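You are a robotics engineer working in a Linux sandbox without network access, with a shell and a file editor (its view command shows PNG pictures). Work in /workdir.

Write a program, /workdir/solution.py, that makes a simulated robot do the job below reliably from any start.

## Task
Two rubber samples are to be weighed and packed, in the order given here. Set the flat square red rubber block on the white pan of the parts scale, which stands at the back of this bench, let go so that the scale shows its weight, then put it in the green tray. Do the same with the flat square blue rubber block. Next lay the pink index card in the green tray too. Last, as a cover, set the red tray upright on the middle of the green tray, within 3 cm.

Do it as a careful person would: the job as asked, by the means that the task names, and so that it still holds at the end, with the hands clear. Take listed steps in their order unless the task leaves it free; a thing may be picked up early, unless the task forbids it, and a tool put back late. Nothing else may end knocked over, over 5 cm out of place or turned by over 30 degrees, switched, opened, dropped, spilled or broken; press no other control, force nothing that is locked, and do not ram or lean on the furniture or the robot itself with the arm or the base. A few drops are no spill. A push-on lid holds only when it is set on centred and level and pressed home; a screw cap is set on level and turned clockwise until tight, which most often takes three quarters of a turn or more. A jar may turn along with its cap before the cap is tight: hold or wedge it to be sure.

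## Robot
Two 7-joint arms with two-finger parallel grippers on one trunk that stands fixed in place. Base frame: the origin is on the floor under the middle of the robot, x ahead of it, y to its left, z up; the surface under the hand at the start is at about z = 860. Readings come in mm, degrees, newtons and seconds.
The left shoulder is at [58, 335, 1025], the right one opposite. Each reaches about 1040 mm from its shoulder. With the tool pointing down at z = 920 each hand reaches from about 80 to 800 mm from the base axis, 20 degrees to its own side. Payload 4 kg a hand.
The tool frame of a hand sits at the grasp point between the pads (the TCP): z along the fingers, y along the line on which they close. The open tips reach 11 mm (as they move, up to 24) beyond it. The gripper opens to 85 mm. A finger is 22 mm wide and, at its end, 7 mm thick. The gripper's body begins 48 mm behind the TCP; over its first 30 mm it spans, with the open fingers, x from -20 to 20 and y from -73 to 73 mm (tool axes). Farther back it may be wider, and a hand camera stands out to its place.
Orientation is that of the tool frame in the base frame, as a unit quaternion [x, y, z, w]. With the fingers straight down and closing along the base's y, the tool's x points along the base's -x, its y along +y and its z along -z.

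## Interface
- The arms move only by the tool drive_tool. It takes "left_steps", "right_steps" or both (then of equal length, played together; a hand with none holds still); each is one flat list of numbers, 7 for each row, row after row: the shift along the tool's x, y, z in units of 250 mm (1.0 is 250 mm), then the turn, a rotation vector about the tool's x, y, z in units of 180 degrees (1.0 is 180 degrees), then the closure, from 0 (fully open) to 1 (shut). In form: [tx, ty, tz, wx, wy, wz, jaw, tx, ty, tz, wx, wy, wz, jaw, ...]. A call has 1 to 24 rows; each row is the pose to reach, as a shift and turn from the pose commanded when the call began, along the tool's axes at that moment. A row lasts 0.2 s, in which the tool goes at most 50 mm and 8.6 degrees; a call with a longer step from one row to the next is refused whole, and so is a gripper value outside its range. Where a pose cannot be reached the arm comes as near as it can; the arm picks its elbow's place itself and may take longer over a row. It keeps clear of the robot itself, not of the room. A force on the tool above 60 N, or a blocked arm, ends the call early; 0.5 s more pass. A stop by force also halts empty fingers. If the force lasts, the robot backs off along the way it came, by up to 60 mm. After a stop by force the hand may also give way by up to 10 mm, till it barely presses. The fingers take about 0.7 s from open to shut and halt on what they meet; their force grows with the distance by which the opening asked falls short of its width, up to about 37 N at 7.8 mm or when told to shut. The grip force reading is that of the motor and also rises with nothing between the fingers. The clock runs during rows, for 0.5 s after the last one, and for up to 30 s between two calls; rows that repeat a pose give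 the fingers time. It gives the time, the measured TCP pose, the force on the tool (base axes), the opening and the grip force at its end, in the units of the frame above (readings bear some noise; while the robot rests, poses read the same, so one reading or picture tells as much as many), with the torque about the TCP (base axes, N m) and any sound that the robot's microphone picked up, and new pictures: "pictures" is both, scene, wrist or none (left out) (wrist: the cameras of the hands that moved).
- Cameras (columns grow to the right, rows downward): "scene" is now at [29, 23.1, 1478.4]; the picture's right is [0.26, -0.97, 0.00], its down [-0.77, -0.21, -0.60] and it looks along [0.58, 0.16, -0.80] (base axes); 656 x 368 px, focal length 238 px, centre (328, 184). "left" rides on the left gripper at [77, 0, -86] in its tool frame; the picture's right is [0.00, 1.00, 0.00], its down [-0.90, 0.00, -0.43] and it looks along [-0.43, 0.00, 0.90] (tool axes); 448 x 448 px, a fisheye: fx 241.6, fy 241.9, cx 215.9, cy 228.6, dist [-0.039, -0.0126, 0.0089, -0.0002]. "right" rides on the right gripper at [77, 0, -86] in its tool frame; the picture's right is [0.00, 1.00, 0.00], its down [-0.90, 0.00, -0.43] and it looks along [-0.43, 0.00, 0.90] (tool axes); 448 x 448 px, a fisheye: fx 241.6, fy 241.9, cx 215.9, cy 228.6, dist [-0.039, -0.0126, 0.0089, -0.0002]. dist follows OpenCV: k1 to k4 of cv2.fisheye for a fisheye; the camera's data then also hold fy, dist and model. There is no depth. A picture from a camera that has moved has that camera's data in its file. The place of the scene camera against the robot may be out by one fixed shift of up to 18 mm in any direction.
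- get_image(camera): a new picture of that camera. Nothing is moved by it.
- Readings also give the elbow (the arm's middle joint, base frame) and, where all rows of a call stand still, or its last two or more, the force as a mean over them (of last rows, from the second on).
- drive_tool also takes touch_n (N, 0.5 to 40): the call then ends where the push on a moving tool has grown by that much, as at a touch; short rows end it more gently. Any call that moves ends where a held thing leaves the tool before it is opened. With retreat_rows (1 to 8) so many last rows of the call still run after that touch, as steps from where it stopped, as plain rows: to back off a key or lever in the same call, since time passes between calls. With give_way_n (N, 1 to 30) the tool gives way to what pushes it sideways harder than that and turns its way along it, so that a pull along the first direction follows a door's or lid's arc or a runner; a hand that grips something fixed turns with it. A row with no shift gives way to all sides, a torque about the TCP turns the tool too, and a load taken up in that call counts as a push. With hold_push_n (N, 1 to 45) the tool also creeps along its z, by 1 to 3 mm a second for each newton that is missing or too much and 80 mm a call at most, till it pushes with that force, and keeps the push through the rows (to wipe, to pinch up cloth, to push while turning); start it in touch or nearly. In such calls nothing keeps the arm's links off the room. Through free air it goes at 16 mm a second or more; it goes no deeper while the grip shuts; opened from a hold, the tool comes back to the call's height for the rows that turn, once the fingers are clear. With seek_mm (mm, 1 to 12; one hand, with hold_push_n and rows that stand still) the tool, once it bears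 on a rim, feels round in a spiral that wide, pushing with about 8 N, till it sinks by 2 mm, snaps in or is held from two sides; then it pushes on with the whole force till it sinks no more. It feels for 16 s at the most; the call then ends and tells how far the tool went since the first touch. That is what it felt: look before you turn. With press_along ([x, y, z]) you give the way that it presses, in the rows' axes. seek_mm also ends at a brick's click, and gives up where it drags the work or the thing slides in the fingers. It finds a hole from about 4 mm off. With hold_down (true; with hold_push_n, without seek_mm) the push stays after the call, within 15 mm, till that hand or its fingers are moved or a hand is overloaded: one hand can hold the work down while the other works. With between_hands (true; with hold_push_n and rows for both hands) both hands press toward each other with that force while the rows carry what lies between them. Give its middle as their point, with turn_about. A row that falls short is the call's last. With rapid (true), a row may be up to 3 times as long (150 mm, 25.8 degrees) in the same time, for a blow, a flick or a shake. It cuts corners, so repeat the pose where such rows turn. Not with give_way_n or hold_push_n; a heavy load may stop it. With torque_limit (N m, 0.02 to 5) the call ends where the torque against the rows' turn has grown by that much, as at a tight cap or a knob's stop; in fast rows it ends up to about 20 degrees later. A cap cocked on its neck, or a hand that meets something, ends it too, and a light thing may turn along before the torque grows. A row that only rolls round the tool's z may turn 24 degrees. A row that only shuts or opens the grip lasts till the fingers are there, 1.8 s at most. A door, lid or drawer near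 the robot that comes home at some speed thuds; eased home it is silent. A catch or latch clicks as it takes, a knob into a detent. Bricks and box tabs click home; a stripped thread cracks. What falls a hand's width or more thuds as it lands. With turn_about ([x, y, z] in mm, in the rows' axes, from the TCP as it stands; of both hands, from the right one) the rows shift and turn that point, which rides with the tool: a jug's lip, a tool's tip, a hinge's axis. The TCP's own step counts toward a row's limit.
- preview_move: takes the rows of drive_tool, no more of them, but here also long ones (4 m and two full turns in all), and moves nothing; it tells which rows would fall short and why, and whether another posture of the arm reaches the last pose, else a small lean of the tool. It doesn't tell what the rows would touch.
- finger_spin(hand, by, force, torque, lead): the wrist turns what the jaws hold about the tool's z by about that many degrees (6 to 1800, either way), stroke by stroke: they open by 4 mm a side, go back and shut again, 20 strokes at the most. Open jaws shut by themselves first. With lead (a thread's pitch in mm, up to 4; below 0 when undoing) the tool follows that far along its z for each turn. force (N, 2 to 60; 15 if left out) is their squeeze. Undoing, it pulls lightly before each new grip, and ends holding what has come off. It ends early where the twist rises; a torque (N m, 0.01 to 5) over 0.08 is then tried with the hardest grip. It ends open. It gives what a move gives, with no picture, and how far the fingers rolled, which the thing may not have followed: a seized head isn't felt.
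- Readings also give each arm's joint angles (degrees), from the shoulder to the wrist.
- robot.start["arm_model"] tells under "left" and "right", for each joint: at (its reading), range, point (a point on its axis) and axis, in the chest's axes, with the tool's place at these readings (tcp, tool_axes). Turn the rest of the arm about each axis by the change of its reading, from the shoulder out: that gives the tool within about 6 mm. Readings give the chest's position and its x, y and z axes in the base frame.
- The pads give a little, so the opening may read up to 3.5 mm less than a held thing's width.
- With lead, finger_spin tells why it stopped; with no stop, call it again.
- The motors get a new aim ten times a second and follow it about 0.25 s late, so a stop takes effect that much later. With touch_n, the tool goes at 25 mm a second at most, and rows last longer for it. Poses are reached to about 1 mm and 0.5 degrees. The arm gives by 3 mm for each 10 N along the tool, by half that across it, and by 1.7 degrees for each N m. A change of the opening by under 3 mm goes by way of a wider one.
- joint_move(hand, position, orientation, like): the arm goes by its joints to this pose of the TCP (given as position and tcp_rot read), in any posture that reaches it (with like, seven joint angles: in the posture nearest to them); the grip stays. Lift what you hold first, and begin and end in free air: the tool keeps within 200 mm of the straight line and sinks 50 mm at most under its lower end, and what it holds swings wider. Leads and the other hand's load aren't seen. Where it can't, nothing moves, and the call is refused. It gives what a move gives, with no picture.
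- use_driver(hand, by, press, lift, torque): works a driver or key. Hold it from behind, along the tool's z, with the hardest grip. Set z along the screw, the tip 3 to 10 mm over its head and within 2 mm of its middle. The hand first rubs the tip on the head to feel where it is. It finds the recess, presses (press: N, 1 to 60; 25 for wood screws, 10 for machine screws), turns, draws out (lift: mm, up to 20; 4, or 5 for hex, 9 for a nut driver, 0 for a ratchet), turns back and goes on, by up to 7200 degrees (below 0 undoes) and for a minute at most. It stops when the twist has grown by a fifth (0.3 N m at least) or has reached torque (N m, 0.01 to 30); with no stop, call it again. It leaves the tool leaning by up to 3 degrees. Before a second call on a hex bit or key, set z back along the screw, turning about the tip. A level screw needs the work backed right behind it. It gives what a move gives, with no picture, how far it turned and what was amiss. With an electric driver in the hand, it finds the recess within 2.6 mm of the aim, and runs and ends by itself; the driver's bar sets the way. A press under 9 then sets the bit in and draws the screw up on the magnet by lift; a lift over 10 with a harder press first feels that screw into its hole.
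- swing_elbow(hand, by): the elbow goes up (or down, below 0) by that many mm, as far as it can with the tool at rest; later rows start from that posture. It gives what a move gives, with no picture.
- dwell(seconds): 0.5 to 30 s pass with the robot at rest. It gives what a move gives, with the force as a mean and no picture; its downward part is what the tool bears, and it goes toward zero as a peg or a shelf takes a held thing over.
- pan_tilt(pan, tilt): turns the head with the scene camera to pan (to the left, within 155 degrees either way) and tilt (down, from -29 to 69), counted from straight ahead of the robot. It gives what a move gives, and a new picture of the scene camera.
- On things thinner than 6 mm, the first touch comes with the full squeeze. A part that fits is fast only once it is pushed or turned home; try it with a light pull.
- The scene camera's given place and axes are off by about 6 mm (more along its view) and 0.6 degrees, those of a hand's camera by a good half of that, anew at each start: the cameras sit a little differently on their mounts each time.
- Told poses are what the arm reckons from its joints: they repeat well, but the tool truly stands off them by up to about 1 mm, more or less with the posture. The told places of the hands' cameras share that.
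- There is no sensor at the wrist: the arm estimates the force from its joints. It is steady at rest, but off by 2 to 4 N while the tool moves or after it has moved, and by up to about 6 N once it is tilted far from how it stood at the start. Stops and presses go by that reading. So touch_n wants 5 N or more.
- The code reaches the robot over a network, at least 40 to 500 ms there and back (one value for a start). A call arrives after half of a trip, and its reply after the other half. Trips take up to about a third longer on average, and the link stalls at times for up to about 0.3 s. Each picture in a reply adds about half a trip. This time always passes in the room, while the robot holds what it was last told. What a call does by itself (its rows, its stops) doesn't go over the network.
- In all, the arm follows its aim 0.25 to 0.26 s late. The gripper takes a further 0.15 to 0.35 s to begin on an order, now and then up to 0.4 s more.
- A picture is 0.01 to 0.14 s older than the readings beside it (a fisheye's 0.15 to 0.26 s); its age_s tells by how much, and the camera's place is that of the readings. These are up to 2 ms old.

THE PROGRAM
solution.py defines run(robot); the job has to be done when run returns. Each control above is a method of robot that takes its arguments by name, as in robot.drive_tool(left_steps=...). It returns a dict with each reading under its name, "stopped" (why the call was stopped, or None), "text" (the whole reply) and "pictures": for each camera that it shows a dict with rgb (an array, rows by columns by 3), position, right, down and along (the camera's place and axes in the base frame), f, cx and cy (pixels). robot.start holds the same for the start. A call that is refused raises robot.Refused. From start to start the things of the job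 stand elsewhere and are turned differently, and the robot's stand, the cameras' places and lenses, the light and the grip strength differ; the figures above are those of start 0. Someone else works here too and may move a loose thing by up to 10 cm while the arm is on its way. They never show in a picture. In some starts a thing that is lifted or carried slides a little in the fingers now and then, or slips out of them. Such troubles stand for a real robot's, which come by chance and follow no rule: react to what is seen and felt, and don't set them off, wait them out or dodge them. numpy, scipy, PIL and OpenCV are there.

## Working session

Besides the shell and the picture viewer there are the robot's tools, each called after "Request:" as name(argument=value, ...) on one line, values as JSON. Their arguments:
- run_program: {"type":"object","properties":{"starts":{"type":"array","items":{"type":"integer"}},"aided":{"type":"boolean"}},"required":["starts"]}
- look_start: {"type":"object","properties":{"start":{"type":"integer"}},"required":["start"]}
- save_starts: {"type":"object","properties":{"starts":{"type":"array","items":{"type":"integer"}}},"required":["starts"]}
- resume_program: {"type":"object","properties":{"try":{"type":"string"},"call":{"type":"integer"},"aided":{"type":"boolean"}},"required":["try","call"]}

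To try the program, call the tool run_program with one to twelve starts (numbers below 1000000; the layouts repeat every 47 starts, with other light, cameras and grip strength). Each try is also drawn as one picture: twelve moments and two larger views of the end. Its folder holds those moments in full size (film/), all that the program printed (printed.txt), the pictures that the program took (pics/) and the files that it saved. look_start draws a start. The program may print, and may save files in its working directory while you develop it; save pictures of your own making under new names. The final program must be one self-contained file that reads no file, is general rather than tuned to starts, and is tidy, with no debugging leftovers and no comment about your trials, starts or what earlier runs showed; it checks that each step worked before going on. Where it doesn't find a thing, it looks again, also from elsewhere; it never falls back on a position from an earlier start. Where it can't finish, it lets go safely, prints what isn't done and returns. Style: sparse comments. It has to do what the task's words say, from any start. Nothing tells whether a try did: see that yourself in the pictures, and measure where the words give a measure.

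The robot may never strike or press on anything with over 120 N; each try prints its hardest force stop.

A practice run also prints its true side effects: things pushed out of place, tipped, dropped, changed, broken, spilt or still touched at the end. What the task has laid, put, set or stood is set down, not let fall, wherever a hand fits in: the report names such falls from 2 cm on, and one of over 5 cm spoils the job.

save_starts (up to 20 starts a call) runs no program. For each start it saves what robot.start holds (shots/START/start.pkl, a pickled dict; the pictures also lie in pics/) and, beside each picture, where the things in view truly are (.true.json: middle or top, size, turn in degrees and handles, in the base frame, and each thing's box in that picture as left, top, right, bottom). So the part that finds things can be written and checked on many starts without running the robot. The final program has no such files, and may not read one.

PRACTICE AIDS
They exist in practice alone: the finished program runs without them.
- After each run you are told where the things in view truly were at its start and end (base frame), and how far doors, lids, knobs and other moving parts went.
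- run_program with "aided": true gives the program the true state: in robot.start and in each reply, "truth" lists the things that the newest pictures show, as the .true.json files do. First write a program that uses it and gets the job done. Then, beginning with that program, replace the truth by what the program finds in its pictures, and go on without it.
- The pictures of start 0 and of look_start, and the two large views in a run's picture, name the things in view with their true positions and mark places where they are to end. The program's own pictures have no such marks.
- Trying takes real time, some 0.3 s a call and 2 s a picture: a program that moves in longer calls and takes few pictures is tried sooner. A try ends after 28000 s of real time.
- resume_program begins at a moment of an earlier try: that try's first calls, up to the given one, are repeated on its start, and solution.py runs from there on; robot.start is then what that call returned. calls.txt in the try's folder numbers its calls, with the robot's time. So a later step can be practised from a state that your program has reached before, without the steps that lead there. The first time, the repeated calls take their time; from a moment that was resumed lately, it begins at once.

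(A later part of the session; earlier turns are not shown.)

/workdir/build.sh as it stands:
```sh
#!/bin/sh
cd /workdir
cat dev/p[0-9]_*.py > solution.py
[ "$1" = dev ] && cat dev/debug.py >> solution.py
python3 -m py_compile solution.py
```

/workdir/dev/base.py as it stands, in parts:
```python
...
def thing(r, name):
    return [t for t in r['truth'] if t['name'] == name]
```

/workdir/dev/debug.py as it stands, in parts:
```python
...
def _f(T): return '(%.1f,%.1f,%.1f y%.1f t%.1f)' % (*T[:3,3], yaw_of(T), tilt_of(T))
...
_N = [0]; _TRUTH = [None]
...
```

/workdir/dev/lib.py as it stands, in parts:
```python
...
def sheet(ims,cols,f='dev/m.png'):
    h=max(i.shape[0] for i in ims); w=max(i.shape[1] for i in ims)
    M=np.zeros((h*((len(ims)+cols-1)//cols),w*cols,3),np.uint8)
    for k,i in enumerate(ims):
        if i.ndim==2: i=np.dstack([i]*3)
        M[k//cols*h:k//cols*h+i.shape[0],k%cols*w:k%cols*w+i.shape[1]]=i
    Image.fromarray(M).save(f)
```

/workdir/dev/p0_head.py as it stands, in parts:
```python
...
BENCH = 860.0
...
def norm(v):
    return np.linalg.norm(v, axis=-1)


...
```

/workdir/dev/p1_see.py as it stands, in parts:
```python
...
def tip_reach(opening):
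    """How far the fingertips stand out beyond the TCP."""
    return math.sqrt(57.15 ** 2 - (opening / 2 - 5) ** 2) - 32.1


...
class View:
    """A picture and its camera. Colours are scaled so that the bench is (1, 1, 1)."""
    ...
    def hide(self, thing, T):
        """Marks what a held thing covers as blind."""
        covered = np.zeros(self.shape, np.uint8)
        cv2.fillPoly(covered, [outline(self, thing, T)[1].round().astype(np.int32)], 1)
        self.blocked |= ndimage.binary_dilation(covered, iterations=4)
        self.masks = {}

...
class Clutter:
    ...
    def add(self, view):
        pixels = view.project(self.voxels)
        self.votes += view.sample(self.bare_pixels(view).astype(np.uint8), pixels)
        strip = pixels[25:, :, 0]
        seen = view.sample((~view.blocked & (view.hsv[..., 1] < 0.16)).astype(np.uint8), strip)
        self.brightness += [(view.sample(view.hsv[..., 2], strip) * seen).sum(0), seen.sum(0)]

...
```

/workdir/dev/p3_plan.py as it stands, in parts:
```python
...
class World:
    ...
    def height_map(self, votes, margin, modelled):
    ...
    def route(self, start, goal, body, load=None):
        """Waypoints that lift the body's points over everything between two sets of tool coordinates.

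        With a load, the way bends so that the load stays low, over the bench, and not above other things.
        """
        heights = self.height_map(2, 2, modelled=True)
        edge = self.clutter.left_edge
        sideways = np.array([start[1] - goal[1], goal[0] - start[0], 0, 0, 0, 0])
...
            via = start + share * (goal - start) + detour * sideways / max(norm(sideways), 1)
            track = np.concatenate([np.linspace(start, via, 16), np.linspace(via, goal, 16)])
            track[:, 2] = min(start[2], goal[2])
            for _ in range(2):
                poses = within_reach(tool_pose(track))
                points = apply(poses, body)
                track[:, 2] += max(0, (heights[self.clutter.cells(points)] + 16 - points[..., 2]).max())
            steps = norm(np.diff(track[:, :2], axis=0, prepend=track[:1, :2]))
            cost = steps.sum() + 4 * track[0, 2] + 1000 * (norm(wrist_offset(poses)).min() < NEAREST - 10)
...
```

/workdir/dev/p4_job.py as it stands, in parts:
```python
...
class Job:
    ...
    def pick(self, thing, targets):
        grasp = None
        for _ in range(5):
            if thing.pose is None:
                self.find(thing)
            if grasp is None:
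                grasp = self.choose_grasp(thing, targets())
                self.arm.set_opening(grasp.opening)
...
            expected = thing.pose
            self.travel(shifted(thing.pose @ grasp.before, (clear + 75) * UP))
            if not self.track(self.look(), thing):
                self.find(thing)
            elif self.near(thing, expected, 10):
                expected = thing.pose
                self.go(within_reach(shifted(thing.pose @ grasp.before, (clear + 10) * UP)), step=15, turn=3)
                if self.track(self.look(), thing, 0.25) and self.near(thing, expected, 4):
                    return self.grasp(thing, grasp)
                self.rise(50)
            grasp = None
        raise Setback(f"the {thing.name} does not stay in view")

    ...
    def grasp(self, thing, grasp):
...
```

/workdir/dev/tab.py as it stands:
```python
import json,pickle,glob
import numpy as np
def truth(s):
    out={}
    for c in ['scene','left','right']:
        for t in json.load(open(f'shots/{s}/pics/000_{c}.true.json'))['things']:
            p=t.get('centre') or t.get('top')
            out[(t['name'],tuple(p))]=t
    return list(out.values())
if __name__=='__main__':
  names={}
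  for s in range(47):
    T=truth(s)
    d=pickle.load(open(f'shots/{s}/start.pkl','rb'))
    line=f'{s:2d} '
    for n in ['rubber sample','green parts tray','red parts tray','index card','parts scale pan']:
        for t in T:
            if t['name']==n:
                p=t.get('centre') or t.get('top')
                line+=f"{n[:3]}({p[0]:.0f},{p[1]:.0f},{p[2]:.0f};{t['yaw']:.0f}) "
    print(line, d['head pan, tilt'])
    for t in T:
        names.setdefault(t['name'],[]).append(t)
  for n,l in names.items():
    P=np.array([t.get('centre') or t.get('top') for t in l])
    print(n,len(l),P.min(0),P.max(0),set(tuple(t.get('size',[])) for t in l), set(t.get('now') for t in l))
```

Request:
run_program(starts=[3], aided=true)

```text
start 3: the program crashed; ended at 53 s after 26 calls; force stops 0; side effects: rubber is still touched; picture: runs/007_start3/film.png
truly, at the start (base frame, mm): rubber sample middle [559.0, 229.0, 868.0], turned -69.0 degrees; parts scale pan top [485.0, -255.0, 898.0], turned 180.0 degrees; green parts tray middle [604.0, 77.0, 877.0], turned -132.0 degrees; rubber sample middle [322.0, 270.0, 868.0], turned -58.0 degrees; index card middle [368.0, 128.0, 861.0], turned -173.0 degrees; red parts tray middle [407.0, -43.0, 877.0], turned -110.0 degrees; parts scale power switch middle [358.0, -188.0, 927.0], turned to 44.0 degrees (shut 0.0, open 44.0); parts scale tare button middle [305.0, -189.0, 917.0], slid to -0.0 (shut 0.0, open 3.0); parts scale load cell middle [485.0, -255.0, 895.0], slid to 0.0 (shut -1.0, open 4.0); parts scale hold button middle [252.0, -189.0, 917.0], slid to -0.0 (shut 0.0, open 3.0); rubber stamp middle [240.0, 100.0, 899.0], turned 180.0 degrees; servo tester pulse dial middle [693.0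, -186.0, 921.0], turned to 0.0 degrees (shut 0.0, open 100.0); nose cone middle [240.0, 27.0, 897.0], turned 177.0 degrees; parts scale cord middle [295.0, -414.0, 874.0]; parts scale plug middle [285.0, -496.0, 960.0], turned 180.0 degrees; servo tester middle [770.0, -230.0, 920.0], turned 180.0 degrees
truly, at the end (base frame, mm): rubber sample middle [559.0, 229.0, 898.0], turned -69.0 degrees; parts scale pan top [485.0, -255.0, 898.0], turned 180.0 degrees; green parts tray middle [604.0, 77.0, 877.0], turned -132.0 degrees; rubber sample middle [322.0, 270.0, 868.0], turned -58.0 degrees; index card middle [368.0, 128.0, 861.0], turned -173.0 degrees; red parts tray middle [407.0, -43.0, 877.0], turned -110.0 degrees; parts scale plug middle [285.0, -496.0, 960.0], turned 180.0 degrees; servo middle [760.0, 17.0, 878.0], turned 175.0 degrees; rubber stamp middle [240.0, 100.0, 899.0], turned 180.0 degrees; servo middle [840.0, 17.0, 878.0], turned -173.0 degrees; parts scale cord middle [295.0, -414.0, 874.0]; nose cone middle [240.0, 27.0, 897.0], turned 177.0 degrees; servo middle [920.0, 17.0, 878.0], turned -178.0 degrees; servo tester pulse dial middle [693.0, -186.0, 921.0], turned to 0.0 degrees (shut 0.0, open 100.0)
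truly, parts that move: parts scale power switch turns from 0 (shut) to 44 (open) degrees: 44 at the start, 44 to 44 on the way, 44 at the end; parts scale tare button slides from 0 (shut) to 3 (open) mm: -0 at the start, -0 to -0 on the way, -0 at the end; parts scale load cell slides from -1 (shut) to 4 (open) mm: 0 at the start, 0 to 0 on the way, 0 at the end; parts scale hold button slides from 0 (shut) to 3 (open) mm: -0 at the start, -0 to -0 on the way, -0 at the end; servo tester pulse dial turns from 0 (shut) to 100 (open) degrees: 0 at the start, 0 to 0 on the way, 0 at the end; servo tester power switch turns from 0 (shut) to 44 (open) degrees: -0 at the start, -0 to -0 on the way, -0 at the end; hardness tester zero button slides from 0 (shut) to 3 (open) mm: -0 at the start, -0 to -0 on the way, -0 at the end; hardness tester ram slides from 0 (shut) to 46 (open) mm: 0 at the start, 0 to 0 on the way, 0 at the end
  28.5 #13 survey cpu 4.4 [ 5.23 -0.97 -2.18  0.02 -0.55 -0.13] pan (486.7,-257.3,898.0 y0.1 t0.0) edge 308.0
  28.5 #13    red block (559.6,228.7,860.0 y21.6 t0.0)
  28.5 #13    blue block (323.1,269.7,860.0 y32.1 t0.0)
  28.5 #13    index card (368.8,128.0,860.0 y7.5 t0.0)
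  28.5 #13    green tray (604.7,77.0,860.0 y47.6 t0.0)
  28.5 #13    red tray (407.4,-44.0,860.0 y70.5 t0.0)
  28.5 #14 grasp red block (557.5,227.8,887.5 y21.6 t10.0) open 66 cost 0.0 cpu 0.6
  39.2 #17 track red block True (560.3,228.4,860.0 y21.7 t0.0) err [ 1.3 -0.6  0. ] yaw 0.7 truetilt 0
  42.3 #19 track red block True (560.2,228.3,860.0 y21.4 t0.0) err [ 1.2 -0.7  0. ] yaw 0.4 truetilt 0
  47.6 #22 lower ends 0.4 [0.5, -1.9, 1.4] [3.7, 32.4, -16.9, 96.3, 20.8, 46.6, -52.8]
  52.0 #25 hold red block (559.5,227.9,888.4 y22.3 t1.1) err [ 0.6 -1.  -1.6] yaw 1.3 truetilt 0 open 43.9
  52.0 #26 placement (485.4,-256.4,927.4 y-50.7 t10.7) thing (486.7,-257.3,898.0 y-49.9 t0.0) cpu 0.0
Traceback (most recent call last):
  File "solution.py", line 1162, in run
    try: job.run()
         ~~~~~~~^^
  File "solution.py", line 1106, in run
    while steps and self.transfer(*steps[0][1:]):
                    ~~~~~~~~~~~~~^^^^^^^^^^^^^^^
  File "solution.py", line 1089, in transfer
    self.place(targets, base)
    ~~~~~~~~~~^^^^^^^^^^^^^^^
  File "solution.py", line 1003, in place
    self.travel(hover)
    ~~~~~~~~~~~^^^^^^^
  File "solution.py", line 914, in travel
    corners = self.world.route(self.arm.coordinates, goal, body, load)
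  File "solution.py", line 1144, in g
    t0 = _tm.process_time(); r = f(self, *a, **k); after(self, r, _tm.process_time() - t0, *a, **k); return r
                                 ~^^^^^^^^^^^^^^^
  File "solution.py", line 765, in route
    for share, detour in [(0.5, 0)] + list(itertools.product((0.3, 0.5, 0.7), (-200, -130, -60, 60, 130, 200))) * long_way:
                                      ~~~~~~~~~~~~~~~~~~~~~~~~~~~~~~~~~~~~~~~~~~~~~~~~~~~~~~~~~~~~~~~~~~~~~~~~~~^~~~~~~~~~
TypeError: can't multiply sequence by non-int of type 'numpy.bool'
```

```bash
cd /workdir; python3 - <<'E'
s=open('dev/p3_plan.py').read()
s=s.replace('''        long_way = load is not None and norm(sideways) > 120
        best = None
        for share, detour in [(0.5, 0)] + list(itertools.product((0.3, 0.5, 0.7), (-200, -130, -60, 60, 130, 200))) * long_way:
''','''        bends, best = [(0.5, 0)], None
        if load is not None and norm(sideways) > 120:
            bends += itertools.product((0.3, 0.5, 0.7), (-200, -130, -60, 60, 130, 200))
        for share, detour in bends:
''')
open('dev/p3_plan.py','w').write(s)
s=open('dev/p4_job.py').read()
s=s.replace("clear = thing.size[2] - (grasp.before[2, 3] - tip_reach(grasp.width)) * 0 - (thing.size[2] - 21 if thing.wall else 0)","clear = min(thing.size[2], 21)")
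open('dev/p4_job.py','w').write(s)
s=open('dev/debug.py').read()
s=s.replace("def _say(*a): print('%6.1f #%d' % (_J[0].arm.reply['time'], _N[0]), *a)","""import builtins as _b
_OUT = open('dev.txt', 'w')
def _say(*a): _b.print('%6.1f #%d' % (_J[0].arm.reply['time'], _N[0]), *a, file=_OUT, flush=True)
def print(*a):
    _say('***', *a)
    if not a[0].startswith('Done'): _b.print(*a)""")
open('dev/debug.py','w').write(s)
E
./build.sh dev
```

```text
(no output)
```

Request:
run_program(starts=[3], aided=true)

```text
start 3: the program ran to its end; ended at 324 s after 179 calls; force stops 0; side effects: nose cone tipped; nose cone was pushed out of place; nose cone is still touched; picture: runs/008_start3/film.png
truly, at the start (base frame, mm): rubber sample middle [559.0, 229.0, 868.0], turned -69.0 degrees; parts scale pan top [485.0, -255.0, 898.0], turned 180.0 degrees; green parts tray middle [604.0, 77.0, 877.0], turned -132.0 degrees; rubber sample middle [322.0, 270.0, 868.0], turned -58.0 degrees; index card middle [368.0, 128.0, 861.0], turned -173.0 degrees; red parts tray middle [407.0, -43.0, 877.0], turned -110.0 degrees; parts scale power switch middle [358.0, -188.0, 927.0], turned to 44.0 degrees (shut 0.0, open 44.0); parts scale tare button middle [305.0, -189.0, 917.0], slid to -0.0 (shut 0.0, open 3.0); parts scale load cell middle [485.0, -255.0, 895.0], slid to 0.0 (shut -1.0, open 4.0); parts scale hold button middle [252.0, -189.0, 917.0], slid to -0.0 (shut 0.0, open 3.0); rubber stamp middle [240.0, 100.0, 899.0], turned 180.0 degrees; servo tester pulse dial middle [693.0, -186.0, 921.0], turned to 0.0 degrees (shut 0.0, open 100.0); nose cone middle [240.0, 27.0, 897.0], turned 177.0 degrees; parts scale cord middle [295.0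, -414.0, 874.0]; parts scale plug middle [285.0, -496.0, 960.0], turned 180.0 degrees; servo tester middle [770.0, -230.0, 920.0], turned 180.0 degrees
truly, at the end (base frame, mm): parts scale pan top [485.0, -255.0, 898.0], turned 180.0 degrees; green parts tray middle [604.0, 77.0, 877.0], turned -132.0 degrees; red parts tray middle [605.0, 77.0, 912.0], turned 48.0 degrees; parts scale plug middle [285.0, -496.0, 960.0], turned 180.0 degrees; servo middle [760.0, 17.0, 878.0], turned 175.0 degrees; parts scale cord middle [295.0, -414.0, 874.0]; servo middle [840.0, 17.0, 878.0], turned -173.0 degrees; servo tester pulse dial middle [693.0, -186.0, 921.0], turned to 0.0 degrees (shut 0.0, open 100.0); rubber stamp middle [240.0, 100.0, 899.0], turned 180.0 degrees; servo tester power switch middle [773.0, -180.0, 920.0], turned to -0.0 degrees (shut 0.0, open 44.0); parts scale load cell middle [485.0, -255.0, 895.0], slid to -0.0 (shut -1.0, open 4.0); servo middle [920.0, 17.0, 878.0], turned -178.0 degrees; parts scale tare button middle [305.0, -189.0, 917.0], slid to -0.0 (shut 0.0, open 3.0)
truly, parts that move: parts scale power switch turns from 0 (shut) to 44 (open) degrees: 44 at the start, 44 to 44 on the way, 44 at the end; parts scale tare button slides from 0 (shut) to 3 (open) mm: -0 at the start, -0 to -0 on the way, -0 at the end; parts scale load cell slides from -1 (shut) to 4 (open) mm: 0 at the start, 0 to 0.2 on the way, -0 at the end; parts scale hold button slides from 0 (shut) to 3 (open) mm: -0 at the start, -0 to -0 on the way, -0 at the end; servo tester pulse dial turns from 0 (shut) to 100 (open) degrees: 0 at the start, 0 to 0 on the way, 0 at the end; servo tester power switch turns from 0 (shut) to 44 (open) degrees: -0 at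 the start, -0 to -0 on the way, -0 at the end; hardness tester zero button slides from 0 (shut) to 3 (open) mm: -0 at the start, -0 to -0 on the way, -0 at the end; hardness tester ram slides from 0 (shut) to 46 (open) mm: 0 at the start, 0 to 0 on the way, 0 at the end
Setback: the red tray slipped out of the fingers.
```

```bash
cd /workdir; cut -c1-175 runs/008_start3/dev.txt | grep -v placement
```

```text
  28.5 #13 survey cpu 3.7 [ 5.16 -1.01 -2.08  0.01 -0.54 -0.14] pan (486.4,-258.5,898.0 y-0.2 t0.0) edge 308.0
  28.5 #13    red block (559.6,228.5,860.0 y21.5 t0.0)
  28.5 #13    blue block (323.1,269.6,860.0 y32.1 t0.0)
  28.5 #13    index card (368.8,128.0,860.0 y7.5 t0.0)
  28.5 #13    green tray (604.6,77.0,860.0 y47.7 t0.0)
  28.5 #13    red tray (407.6,-43.8,860.0 y70.5 t0.0)
  28.5 #14 grasp red block (557.4,227.7,887.5 y21.5 t10.0) open 66 cost 0.0 cpu 0.5
  38.3 #17 track red block True (560.3,228.5,860.0 y21.6 t0.0) err [ 1.3 -0.5  0. ] yaw 0.6 truetilt 0
  41.5 #19 track red block True (560.3,228.4,860.0 y21.5 t0.0) err [ 1.3 -0.6  0. ] yaw 0.5 truetilt 0
  46.9 #22 lower ends -0.0 [0.6, -1.4, 0.7] [4.3, 32.3, -16.4, 96.5, 21.2, 46.4, -53.2]
  51.9 #25 hold red block (559.0,228.3,888.2 y21.8 t1.2) err [ 0.1 -0.6 -0.8] yaw 0.8 truetilt 0 open 43.9
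  51.9 #26 route [558. 228. 917.] [ 476.   91. 1036.] [ 485. -257.  957.] cpu 0.1
  61.7 #29 hold red block (485.9,-257.2,929.1 y-50.2 t1.4) err [-1.3  0.8 -1.9] yaw 0.8 truetilt 1 open 43.9
  65.5 #33    stop stopped in row 10 (left hand): the force on the tool changed by as much as was asked; the commanded pose now l [485.9, -258.0, 925.5] [2.4, -0.8, 2.4] 43.9 
  68.0 #33 lower ends -1.9 [2.4, -0.8, 2.4] [45.7, 60.9, -33.9, 35.1, 31.7, 78.6, -14.4]
  77.6 #38 track red block True (486.7,-259.2,898.0 y-50.7 t0.0) err [-0.3 -0.2  0. ] yaw 0.3 truetilt 0
  77.6 #38 *** Done: weigh the red block
  77.6 #39 grasp red block (485.2,-257.4,925.5 y-50.7 t10.0) open 66 cost 0.0 cpu 0.4
  82.9 #42 track red block True (486.9,-259.3,898.0 y-50.5 t0.0) err [-0.1 -0.3  0. ] yaw 0.5 truetilt 0
  86.1 #44 track red block True (486.6,-259.4,898.0 y-50.8 t0.0) err [-0.4 -0.4  0. ] yaw 0.2 truetilt 0
  91.2 #47 lower ends -0.2 [-0.4, 0.0, 2.5] [46.6, 60.9, -31.9, 34.3, 30.1, 79.2, -13.4]
  95.7 #50 hold red block (485.4,-258.7,927.0 y-50.6 t0.1) err [-1.6  0.3 -2. ] yaw 0.4 truetilt 0 open 43.9
  95.7 #51 route [ 485. -258.  956.] [ 583. -172.  993.] [626. 101. 952.] cpu 0.1
 104.4 #54 hold red block (627.8,102.6,919.9 y48.3 t0.9) err [ 0.7 -0.3 -1.1] yaw 1.3 truetilt 1 open 43.9
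 104.4 #54 track green tray True (604.1,75.7,860.0 y47.7 t0.0) err [ 0.1 -1.3  0.5] yaw -0.3 truetilt 0
 109.4 #58    stop stopped in row 8 (left hand): the force on the tool changed by as much as was asked; the commanded pose now li [624.1, 97.9, 896.1] [2.0, -2.6, 0.3] 43.9 []
 111.6 #58 lower ends 0.9 [2.0, -2.6, 0.3] [18.7, 48.6, -18.9, 63.2, 25.5, 71.2, -86.9]
 117.9 #62 track red block True (626.2,100.8,863.0 y46.6 t0.0) err [ 1.2 -0.2 -1. ] yaw -0.4 truetilt 0
 117.9 #62 track green tray True (605.0,75.9,860.0 y47.9 t0.0) err [ 1.  -1.1  0.5] yaw -0.1 truetilt 0
 117.9 #62 *** Done: put the red block in the green tray
 117.9 #63 grasp blue block (321.1,268.3,887.5 y32.1 t10.0) open 66 cost 0.0 cpu 0.6
 125.0 #66 track blue block True (323.4,269.7,860.0 y32.0 t0.0) err [ 1.4 -0.3  0. ] yaw 0.0 truetilt 0
 128.2 #68 track blue block True (323.5,269.7,860.0 y32.1 t0.0) err [ 1.5 -0.3  0. ] yaw 0.1 truetilt 0
 133.7 #71 lower ends -0.2 [2.4, -1.6, 2.2] [1.2, 7.2, -23.0, 136.4, 20.9, 32.9, -73.4]
 138.1 #74 hold blue block (322.3,268.6,888.5 y32.5 t0.4) err [ 0.4 -1.3 -1.5] yaw 0.5 truetilt 0 open 43.9
 138.1 #75 route [321. 268. 918.] [ 560.  -61. 1036.] [ 486. -257.  957.] cpu 0.1
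 149.9 #79 hold blue block (485.2,-256.3,926.7 y-49.8 t1.2) err [-1.7  0.5 -2.3] yaw 1.2 truetilt 0 open 43.9
 153.7 #83    stop stopped in row 9 (left hand): the force on the tool changed by as much as was asked; the commanded pose now li [486.9, -258.2, 925.9] [0.6, 0.7, 2.3] 43.9 [
 156.2 #83 lower ends -1.8 [0.6, 0.7, 2.3] [44.8, 60.4, -35.6, 37.1, 33.3, 77.0, -14.9]
 165.6 #88 track blue block True (487.3,-258.8,898.0 y-51.5 t0.0) err [-0.7  0.2  0. ] yaw -0.5 truetilt 0
 165.6 #88 *** Done: weigh the blue block
 165.6 #89 grasp blue block (485.9,-257.0,925.5 y-51.5 t10.0) open 66 cost 0.0 cpu 0.6
 171.2 #92 track blue block True (487.6,-259.1,898.0 y-51.0 t0.0) err [-0.4 -0.1  0. ] yaw 0.0 truetilt 0
 174.3 #94 track blue block True (487.5,-259.1,898.0 y-50.6 t0.0) err [-0.5 -0.1  0. ] yaw 0.4 truetilt 0
 179.8 #97 lower ends -0.1 [0.1, -0.2, 0.4] [46.3, 61.5, -33.4, 33.3, 31.2, 80.3, -13.2]
 184.8 #100 hold blue block (486.6,-258.6,926.2 y-51.1 t1.1) err [-1.3  0.3 -1.8] yaw -0.1 truetilt 0 open 43.9
 184.8 #101 route [ 486. -258.  955.] [ 572. -183.  993.] [582.  50. 952.] cpu 0.1
 193.3 #104 hold blue block (584.7,53.5,917.4 y48.8 t1.7) err [ 0.5 -0.7 -1.6] yaw 0.8 truetilt 2 open 43.9
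 193.3 #104 track green tray True (604.7,76.2,860.0 y47.7 t0.0) err [ 0.7 -0.8  0.5] yaw -0.3 truetilt 0
 198.4 #108    stop stopped in row 8 (left hand): the force on the tool changed by as much as was asked; the commanded pose now li [580.3, 49.5, 897.3] [0.8, -1.1, 0.4] 43.9 [
 200.6 #108 lower ends -0.5 [0.8, -1.1, 0.4] [23.1, 46.1, -20.1, 68.3, 25.3, 68.9, -94.5]
 206.9 #112 track blue block True (582.8,52.1,863.0 y47.0 t0.0) err [ 0.8 -0.9 -1. ] yaw -0.0 truetilt 0
 206.9 #112 track green tray True (605.3,76.4,860.0 y47.7 t0.0) err [ 1.3 -0.6  0.5] yaw -0.3 truetilt 0
 206.9 #112 *** Done: put the blue block in the green tray
 206.9 #113 grasp index card (368.8,128.0,874.6 y7.5 t0.0) open 85.0 cost 0.0 cpu 0.2
 213.4 #116 track index card True (368.7,127.4,860.0 y7.6 t0.0) err [ 0.7 -0.6  0. ] yaw 0.6 truetilt 0
 216.6 #118 track index card True (368.1,127.2,860.0 y7.5 t0.0) err [ 0.1 -0.8  0. ] yaw 0.5 truetilt 0
 219.4 #121    stop stopped in row 9 (left hand): the force on the tool changed by as much as was asked; the commanded pose now li [367.8, 127.4, 871.2] [2.8, -0.4, 0.5] 85.2 
 221.8 #121 lower ends -3.4 [2.8, -0.4, 0.5] [7.7, 26.4, -34.1, 115.1, 20.7, 44.4, -61.6]
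 226.4 #124 hold index card (368.1,127.8,887.4 y7.4 t0.6) err [ 0.1 -1.2  1.4] yaw 0.4 truetilt 0 open 76.1
 226.4 #125 route [368. 128. 901.] [486. 102. 940.] [605.  76. 952.] cpu 0.1
 231.9 #127 hold index card (605.7,76.1,938.6 y47.7 t0.2) err [ 0.7 -0.9  1.6] yaw -0.3 truetilt 0 open 76.1
 231.9 #127 track green tray True (605.2,75.8,860.0 y47.8 t0.0) err [ 1.2 -1.2  0.5] yaw -0.2 truetilt 0
 236.9 #131    stop stopped in row 6 (left hand): the force on the tool changed by as much as was asked; the commanded pose now li [604.7, 74.9, 895.0] [-0.1, -2.3, 2.7] 76.1 
 238.8 #131 lower ends 2.8 [-0.1, -2.3, 2.7] [15.5, 48.7, -20.7, 62.8, 16.1, 71.2, -83.1]
 245.1 #135 track index card True (604.8,75.9,879.0 y48.3 t0.0) err [ 0.8 -0.1 -1. ] yaw 0.3 truetilt 0
 245.1 #135 track green tray True (605.1,76.4,860.0 y47.6 t0.0) err [ 1.1 -0.6  0.5] yaw -0.4 truetilt 0
 245.1 #135 *** Done: lay the index card in the green tray
 245.1 #136 grasp red tray (352.5,-24.2,898.9 y-109.5 t0.0) open 30 cost 0.0 cpu 0.2
 256.1 #140 track red tray True (406.5,-43.2,860.0 y70.5 t0.0) err [-0.5 -0.2  0.5] yaw 0.5 truetilt 0
 259.2 #142 track red tray True (406.6,-42.5,860.0 y70.6 t0.0) err [-0.4  0.5  0.5] yaw 0.6 truetilt 0
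 264.6 #145 lower ends -0.3 [0.6, -3.1, 2.0] [15.5, 42.4, -58.3, 95.9, 39.4, 64.3, 24.3]
 269.1 #148 hold red tray (405.2,-42.0,889.0 y70.5 t0.5) err [ 0.3  1.  -0.5] yaw 0.5 truetilt 1 open 4.1
 269.1 #149 route [351. -23. 929.] [ 505.   83. 1046.] [595.  46. 964.] cpu 0.1
 269.1 #150    stop stopped in row 16 (left hand): the held thing left the tool; the commanded pose is now the measured one [411.6, 18.1, 1046.8] [2.1, -1.9, 1.5] 0.0 []
 273.7 #150 *** Setback: the red tray slipped out of the fingers.
 273.7 #151 grasp red tray (464.0,100.2,898.9 y-0.0 t0.0) open 30 cost 0.0 cpu 0.2
 280.6 #154 track red tray True (335.8,13.4,860.0 y124.6 t0.0) err [-0.2 -1.6  0.5] yaw -0.4 truetilt 0
 280.6 #155 grasp red tray (384.0,46.7,898.9 y-55.4 t0.0) open 30 cost 0.0 cpu 0.2
 286.8 #158 track red tray True (335.8,13.8,860.0 y124.6 t0.0) err [-0.2 -1.2  0.5] yaw -0.4 truetilt 0
 290.1 #160 track red tray True (335.2,14.4,860.0 y124.7 t0.0) err [-0.8 -0.6  0.5] yaw -0.3 truetilt 0
 295.5 #163 lower ends -0.0 [1.8, -2.4, 1.4] [10.6, 34.1, -46.2, 101.1, 28.8, 57.7, -13.1]
 300.0 #166 hold red tray (335.0,14.9,888.5 y125.0 t0.7) err [-1.2 -0.1 -0. ] yaw -0.0 truetilt 1 open 4.1
 300.0 #167 route [383.  48. 929.] [ 479.   56. 1047.] [575.  64. 965.] cpu 0.1
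 309.9 #170 hold red tray (618.8,24.9,917.6 y-132.5 t1.3) err [ 1.2 -0.3  0.1] yaw 0.5 truetilt 1 open 4.1
 309.9 #170 track green tray True (605.3,76.1,860.0 y47.7 t0.0) err [ 1.3 -0.9  0.5] yaw -0.3 truetilt 0
 314.4 #174    stop stopped in row 4 (left hand): the force on the tool changed by as much as was asked; the commanded pose now li [561.4, 114.8, 947.5] [0.5, -1.1, 1.2] 4.1 [
 315.9 #174 lower ends 6.5 [0.5, -1.1, 1.2] [10.3, 37.6, -22.4, 74.6, 13.7, 69.1, -80.9]
 322.2 #178 track red tray True (605.8,77.5,895.0 y-132.4 t0.0) err [0.8 0.5 0.5] yaw -0.4 truetilt 0
 322.2 #178 *** Done: set the red tray on the green tray
```

View /workdir/runs/008_start3/film.png

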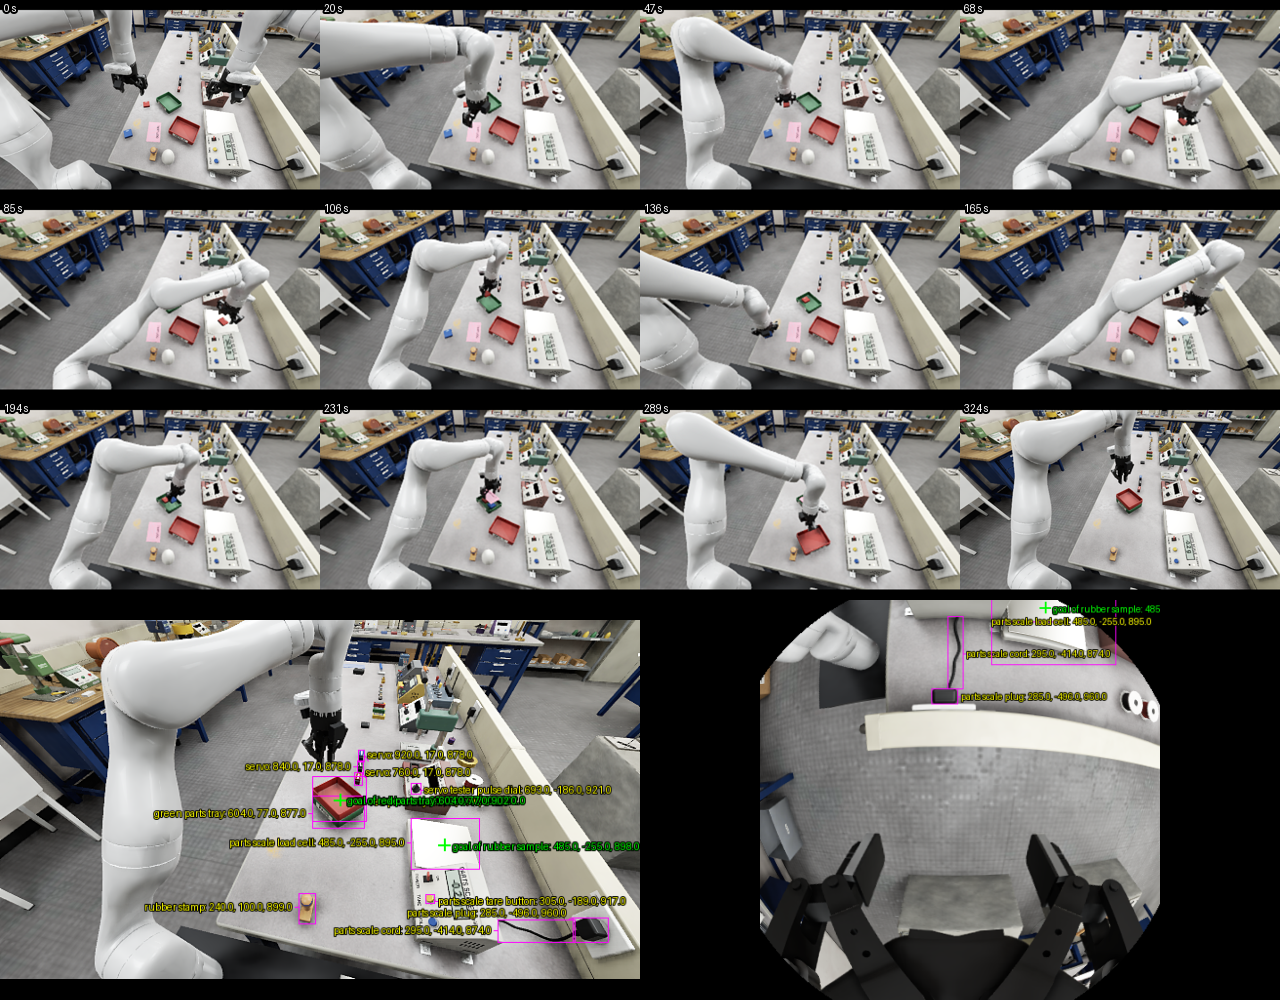

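```bash
cd /workdir; cat >> dev/lib.py <<'E'
def load(run):
    return pickle.load(open(glob.glob(f'runs/{run}_*/log.pkl')[0] if str(run).isdigit() else f'runs/{run}/log.pkl','rb'))
class _Fake:
    start=pickle.load(open('shots/0/start.pkl','rb'))
def view_of(e,job=None):
    v=View(e['picture'],e['correction'],e['tool'],e['opening'])
    return v
def world_at(log,k):
    j=Job(_Fake()); th={t.name:t for t in j.world.things}
    for e in log[:k+1]:
        v=view_of(e)
        if e['held']: v.hide(th[e['held']],e['tool']@e['grip'])
        j.world.clutter.add(v)
    e=log[max(k,5)]
    for n,T in e['poses'].items(): th[n].pose=T
    j.world.pan=e['pan']
    return j
def hm(h,sc=4):
    im=cv2.applyColorMap(np.clip((h-BENCH)*255/140,0,255).astype(np.uint8)[::-1,::-1],cv2.COLORMAP_TURBO)[...,::-1]
    return cv2.resize(im,None,fx=sc,fy=sc,interpolation=cv2.INTER_NEAREST)
E
cat > dev/t5.py <<'E'
exec(open('dev/lib.py').read())
log=load(sys.argv[1]); ims=[]
for k in (4,len(log)-10):
    j=world_at(log,k); ims+=[hm(j.world.height_map(1,0,False),3),hm(j.world.height_map(2,0,False),3),hm(j.world.height_map(2,2,True),3)]
sheet(ims,3)
E
python3 dev/t5.py 008
```

```text
(no output)
```

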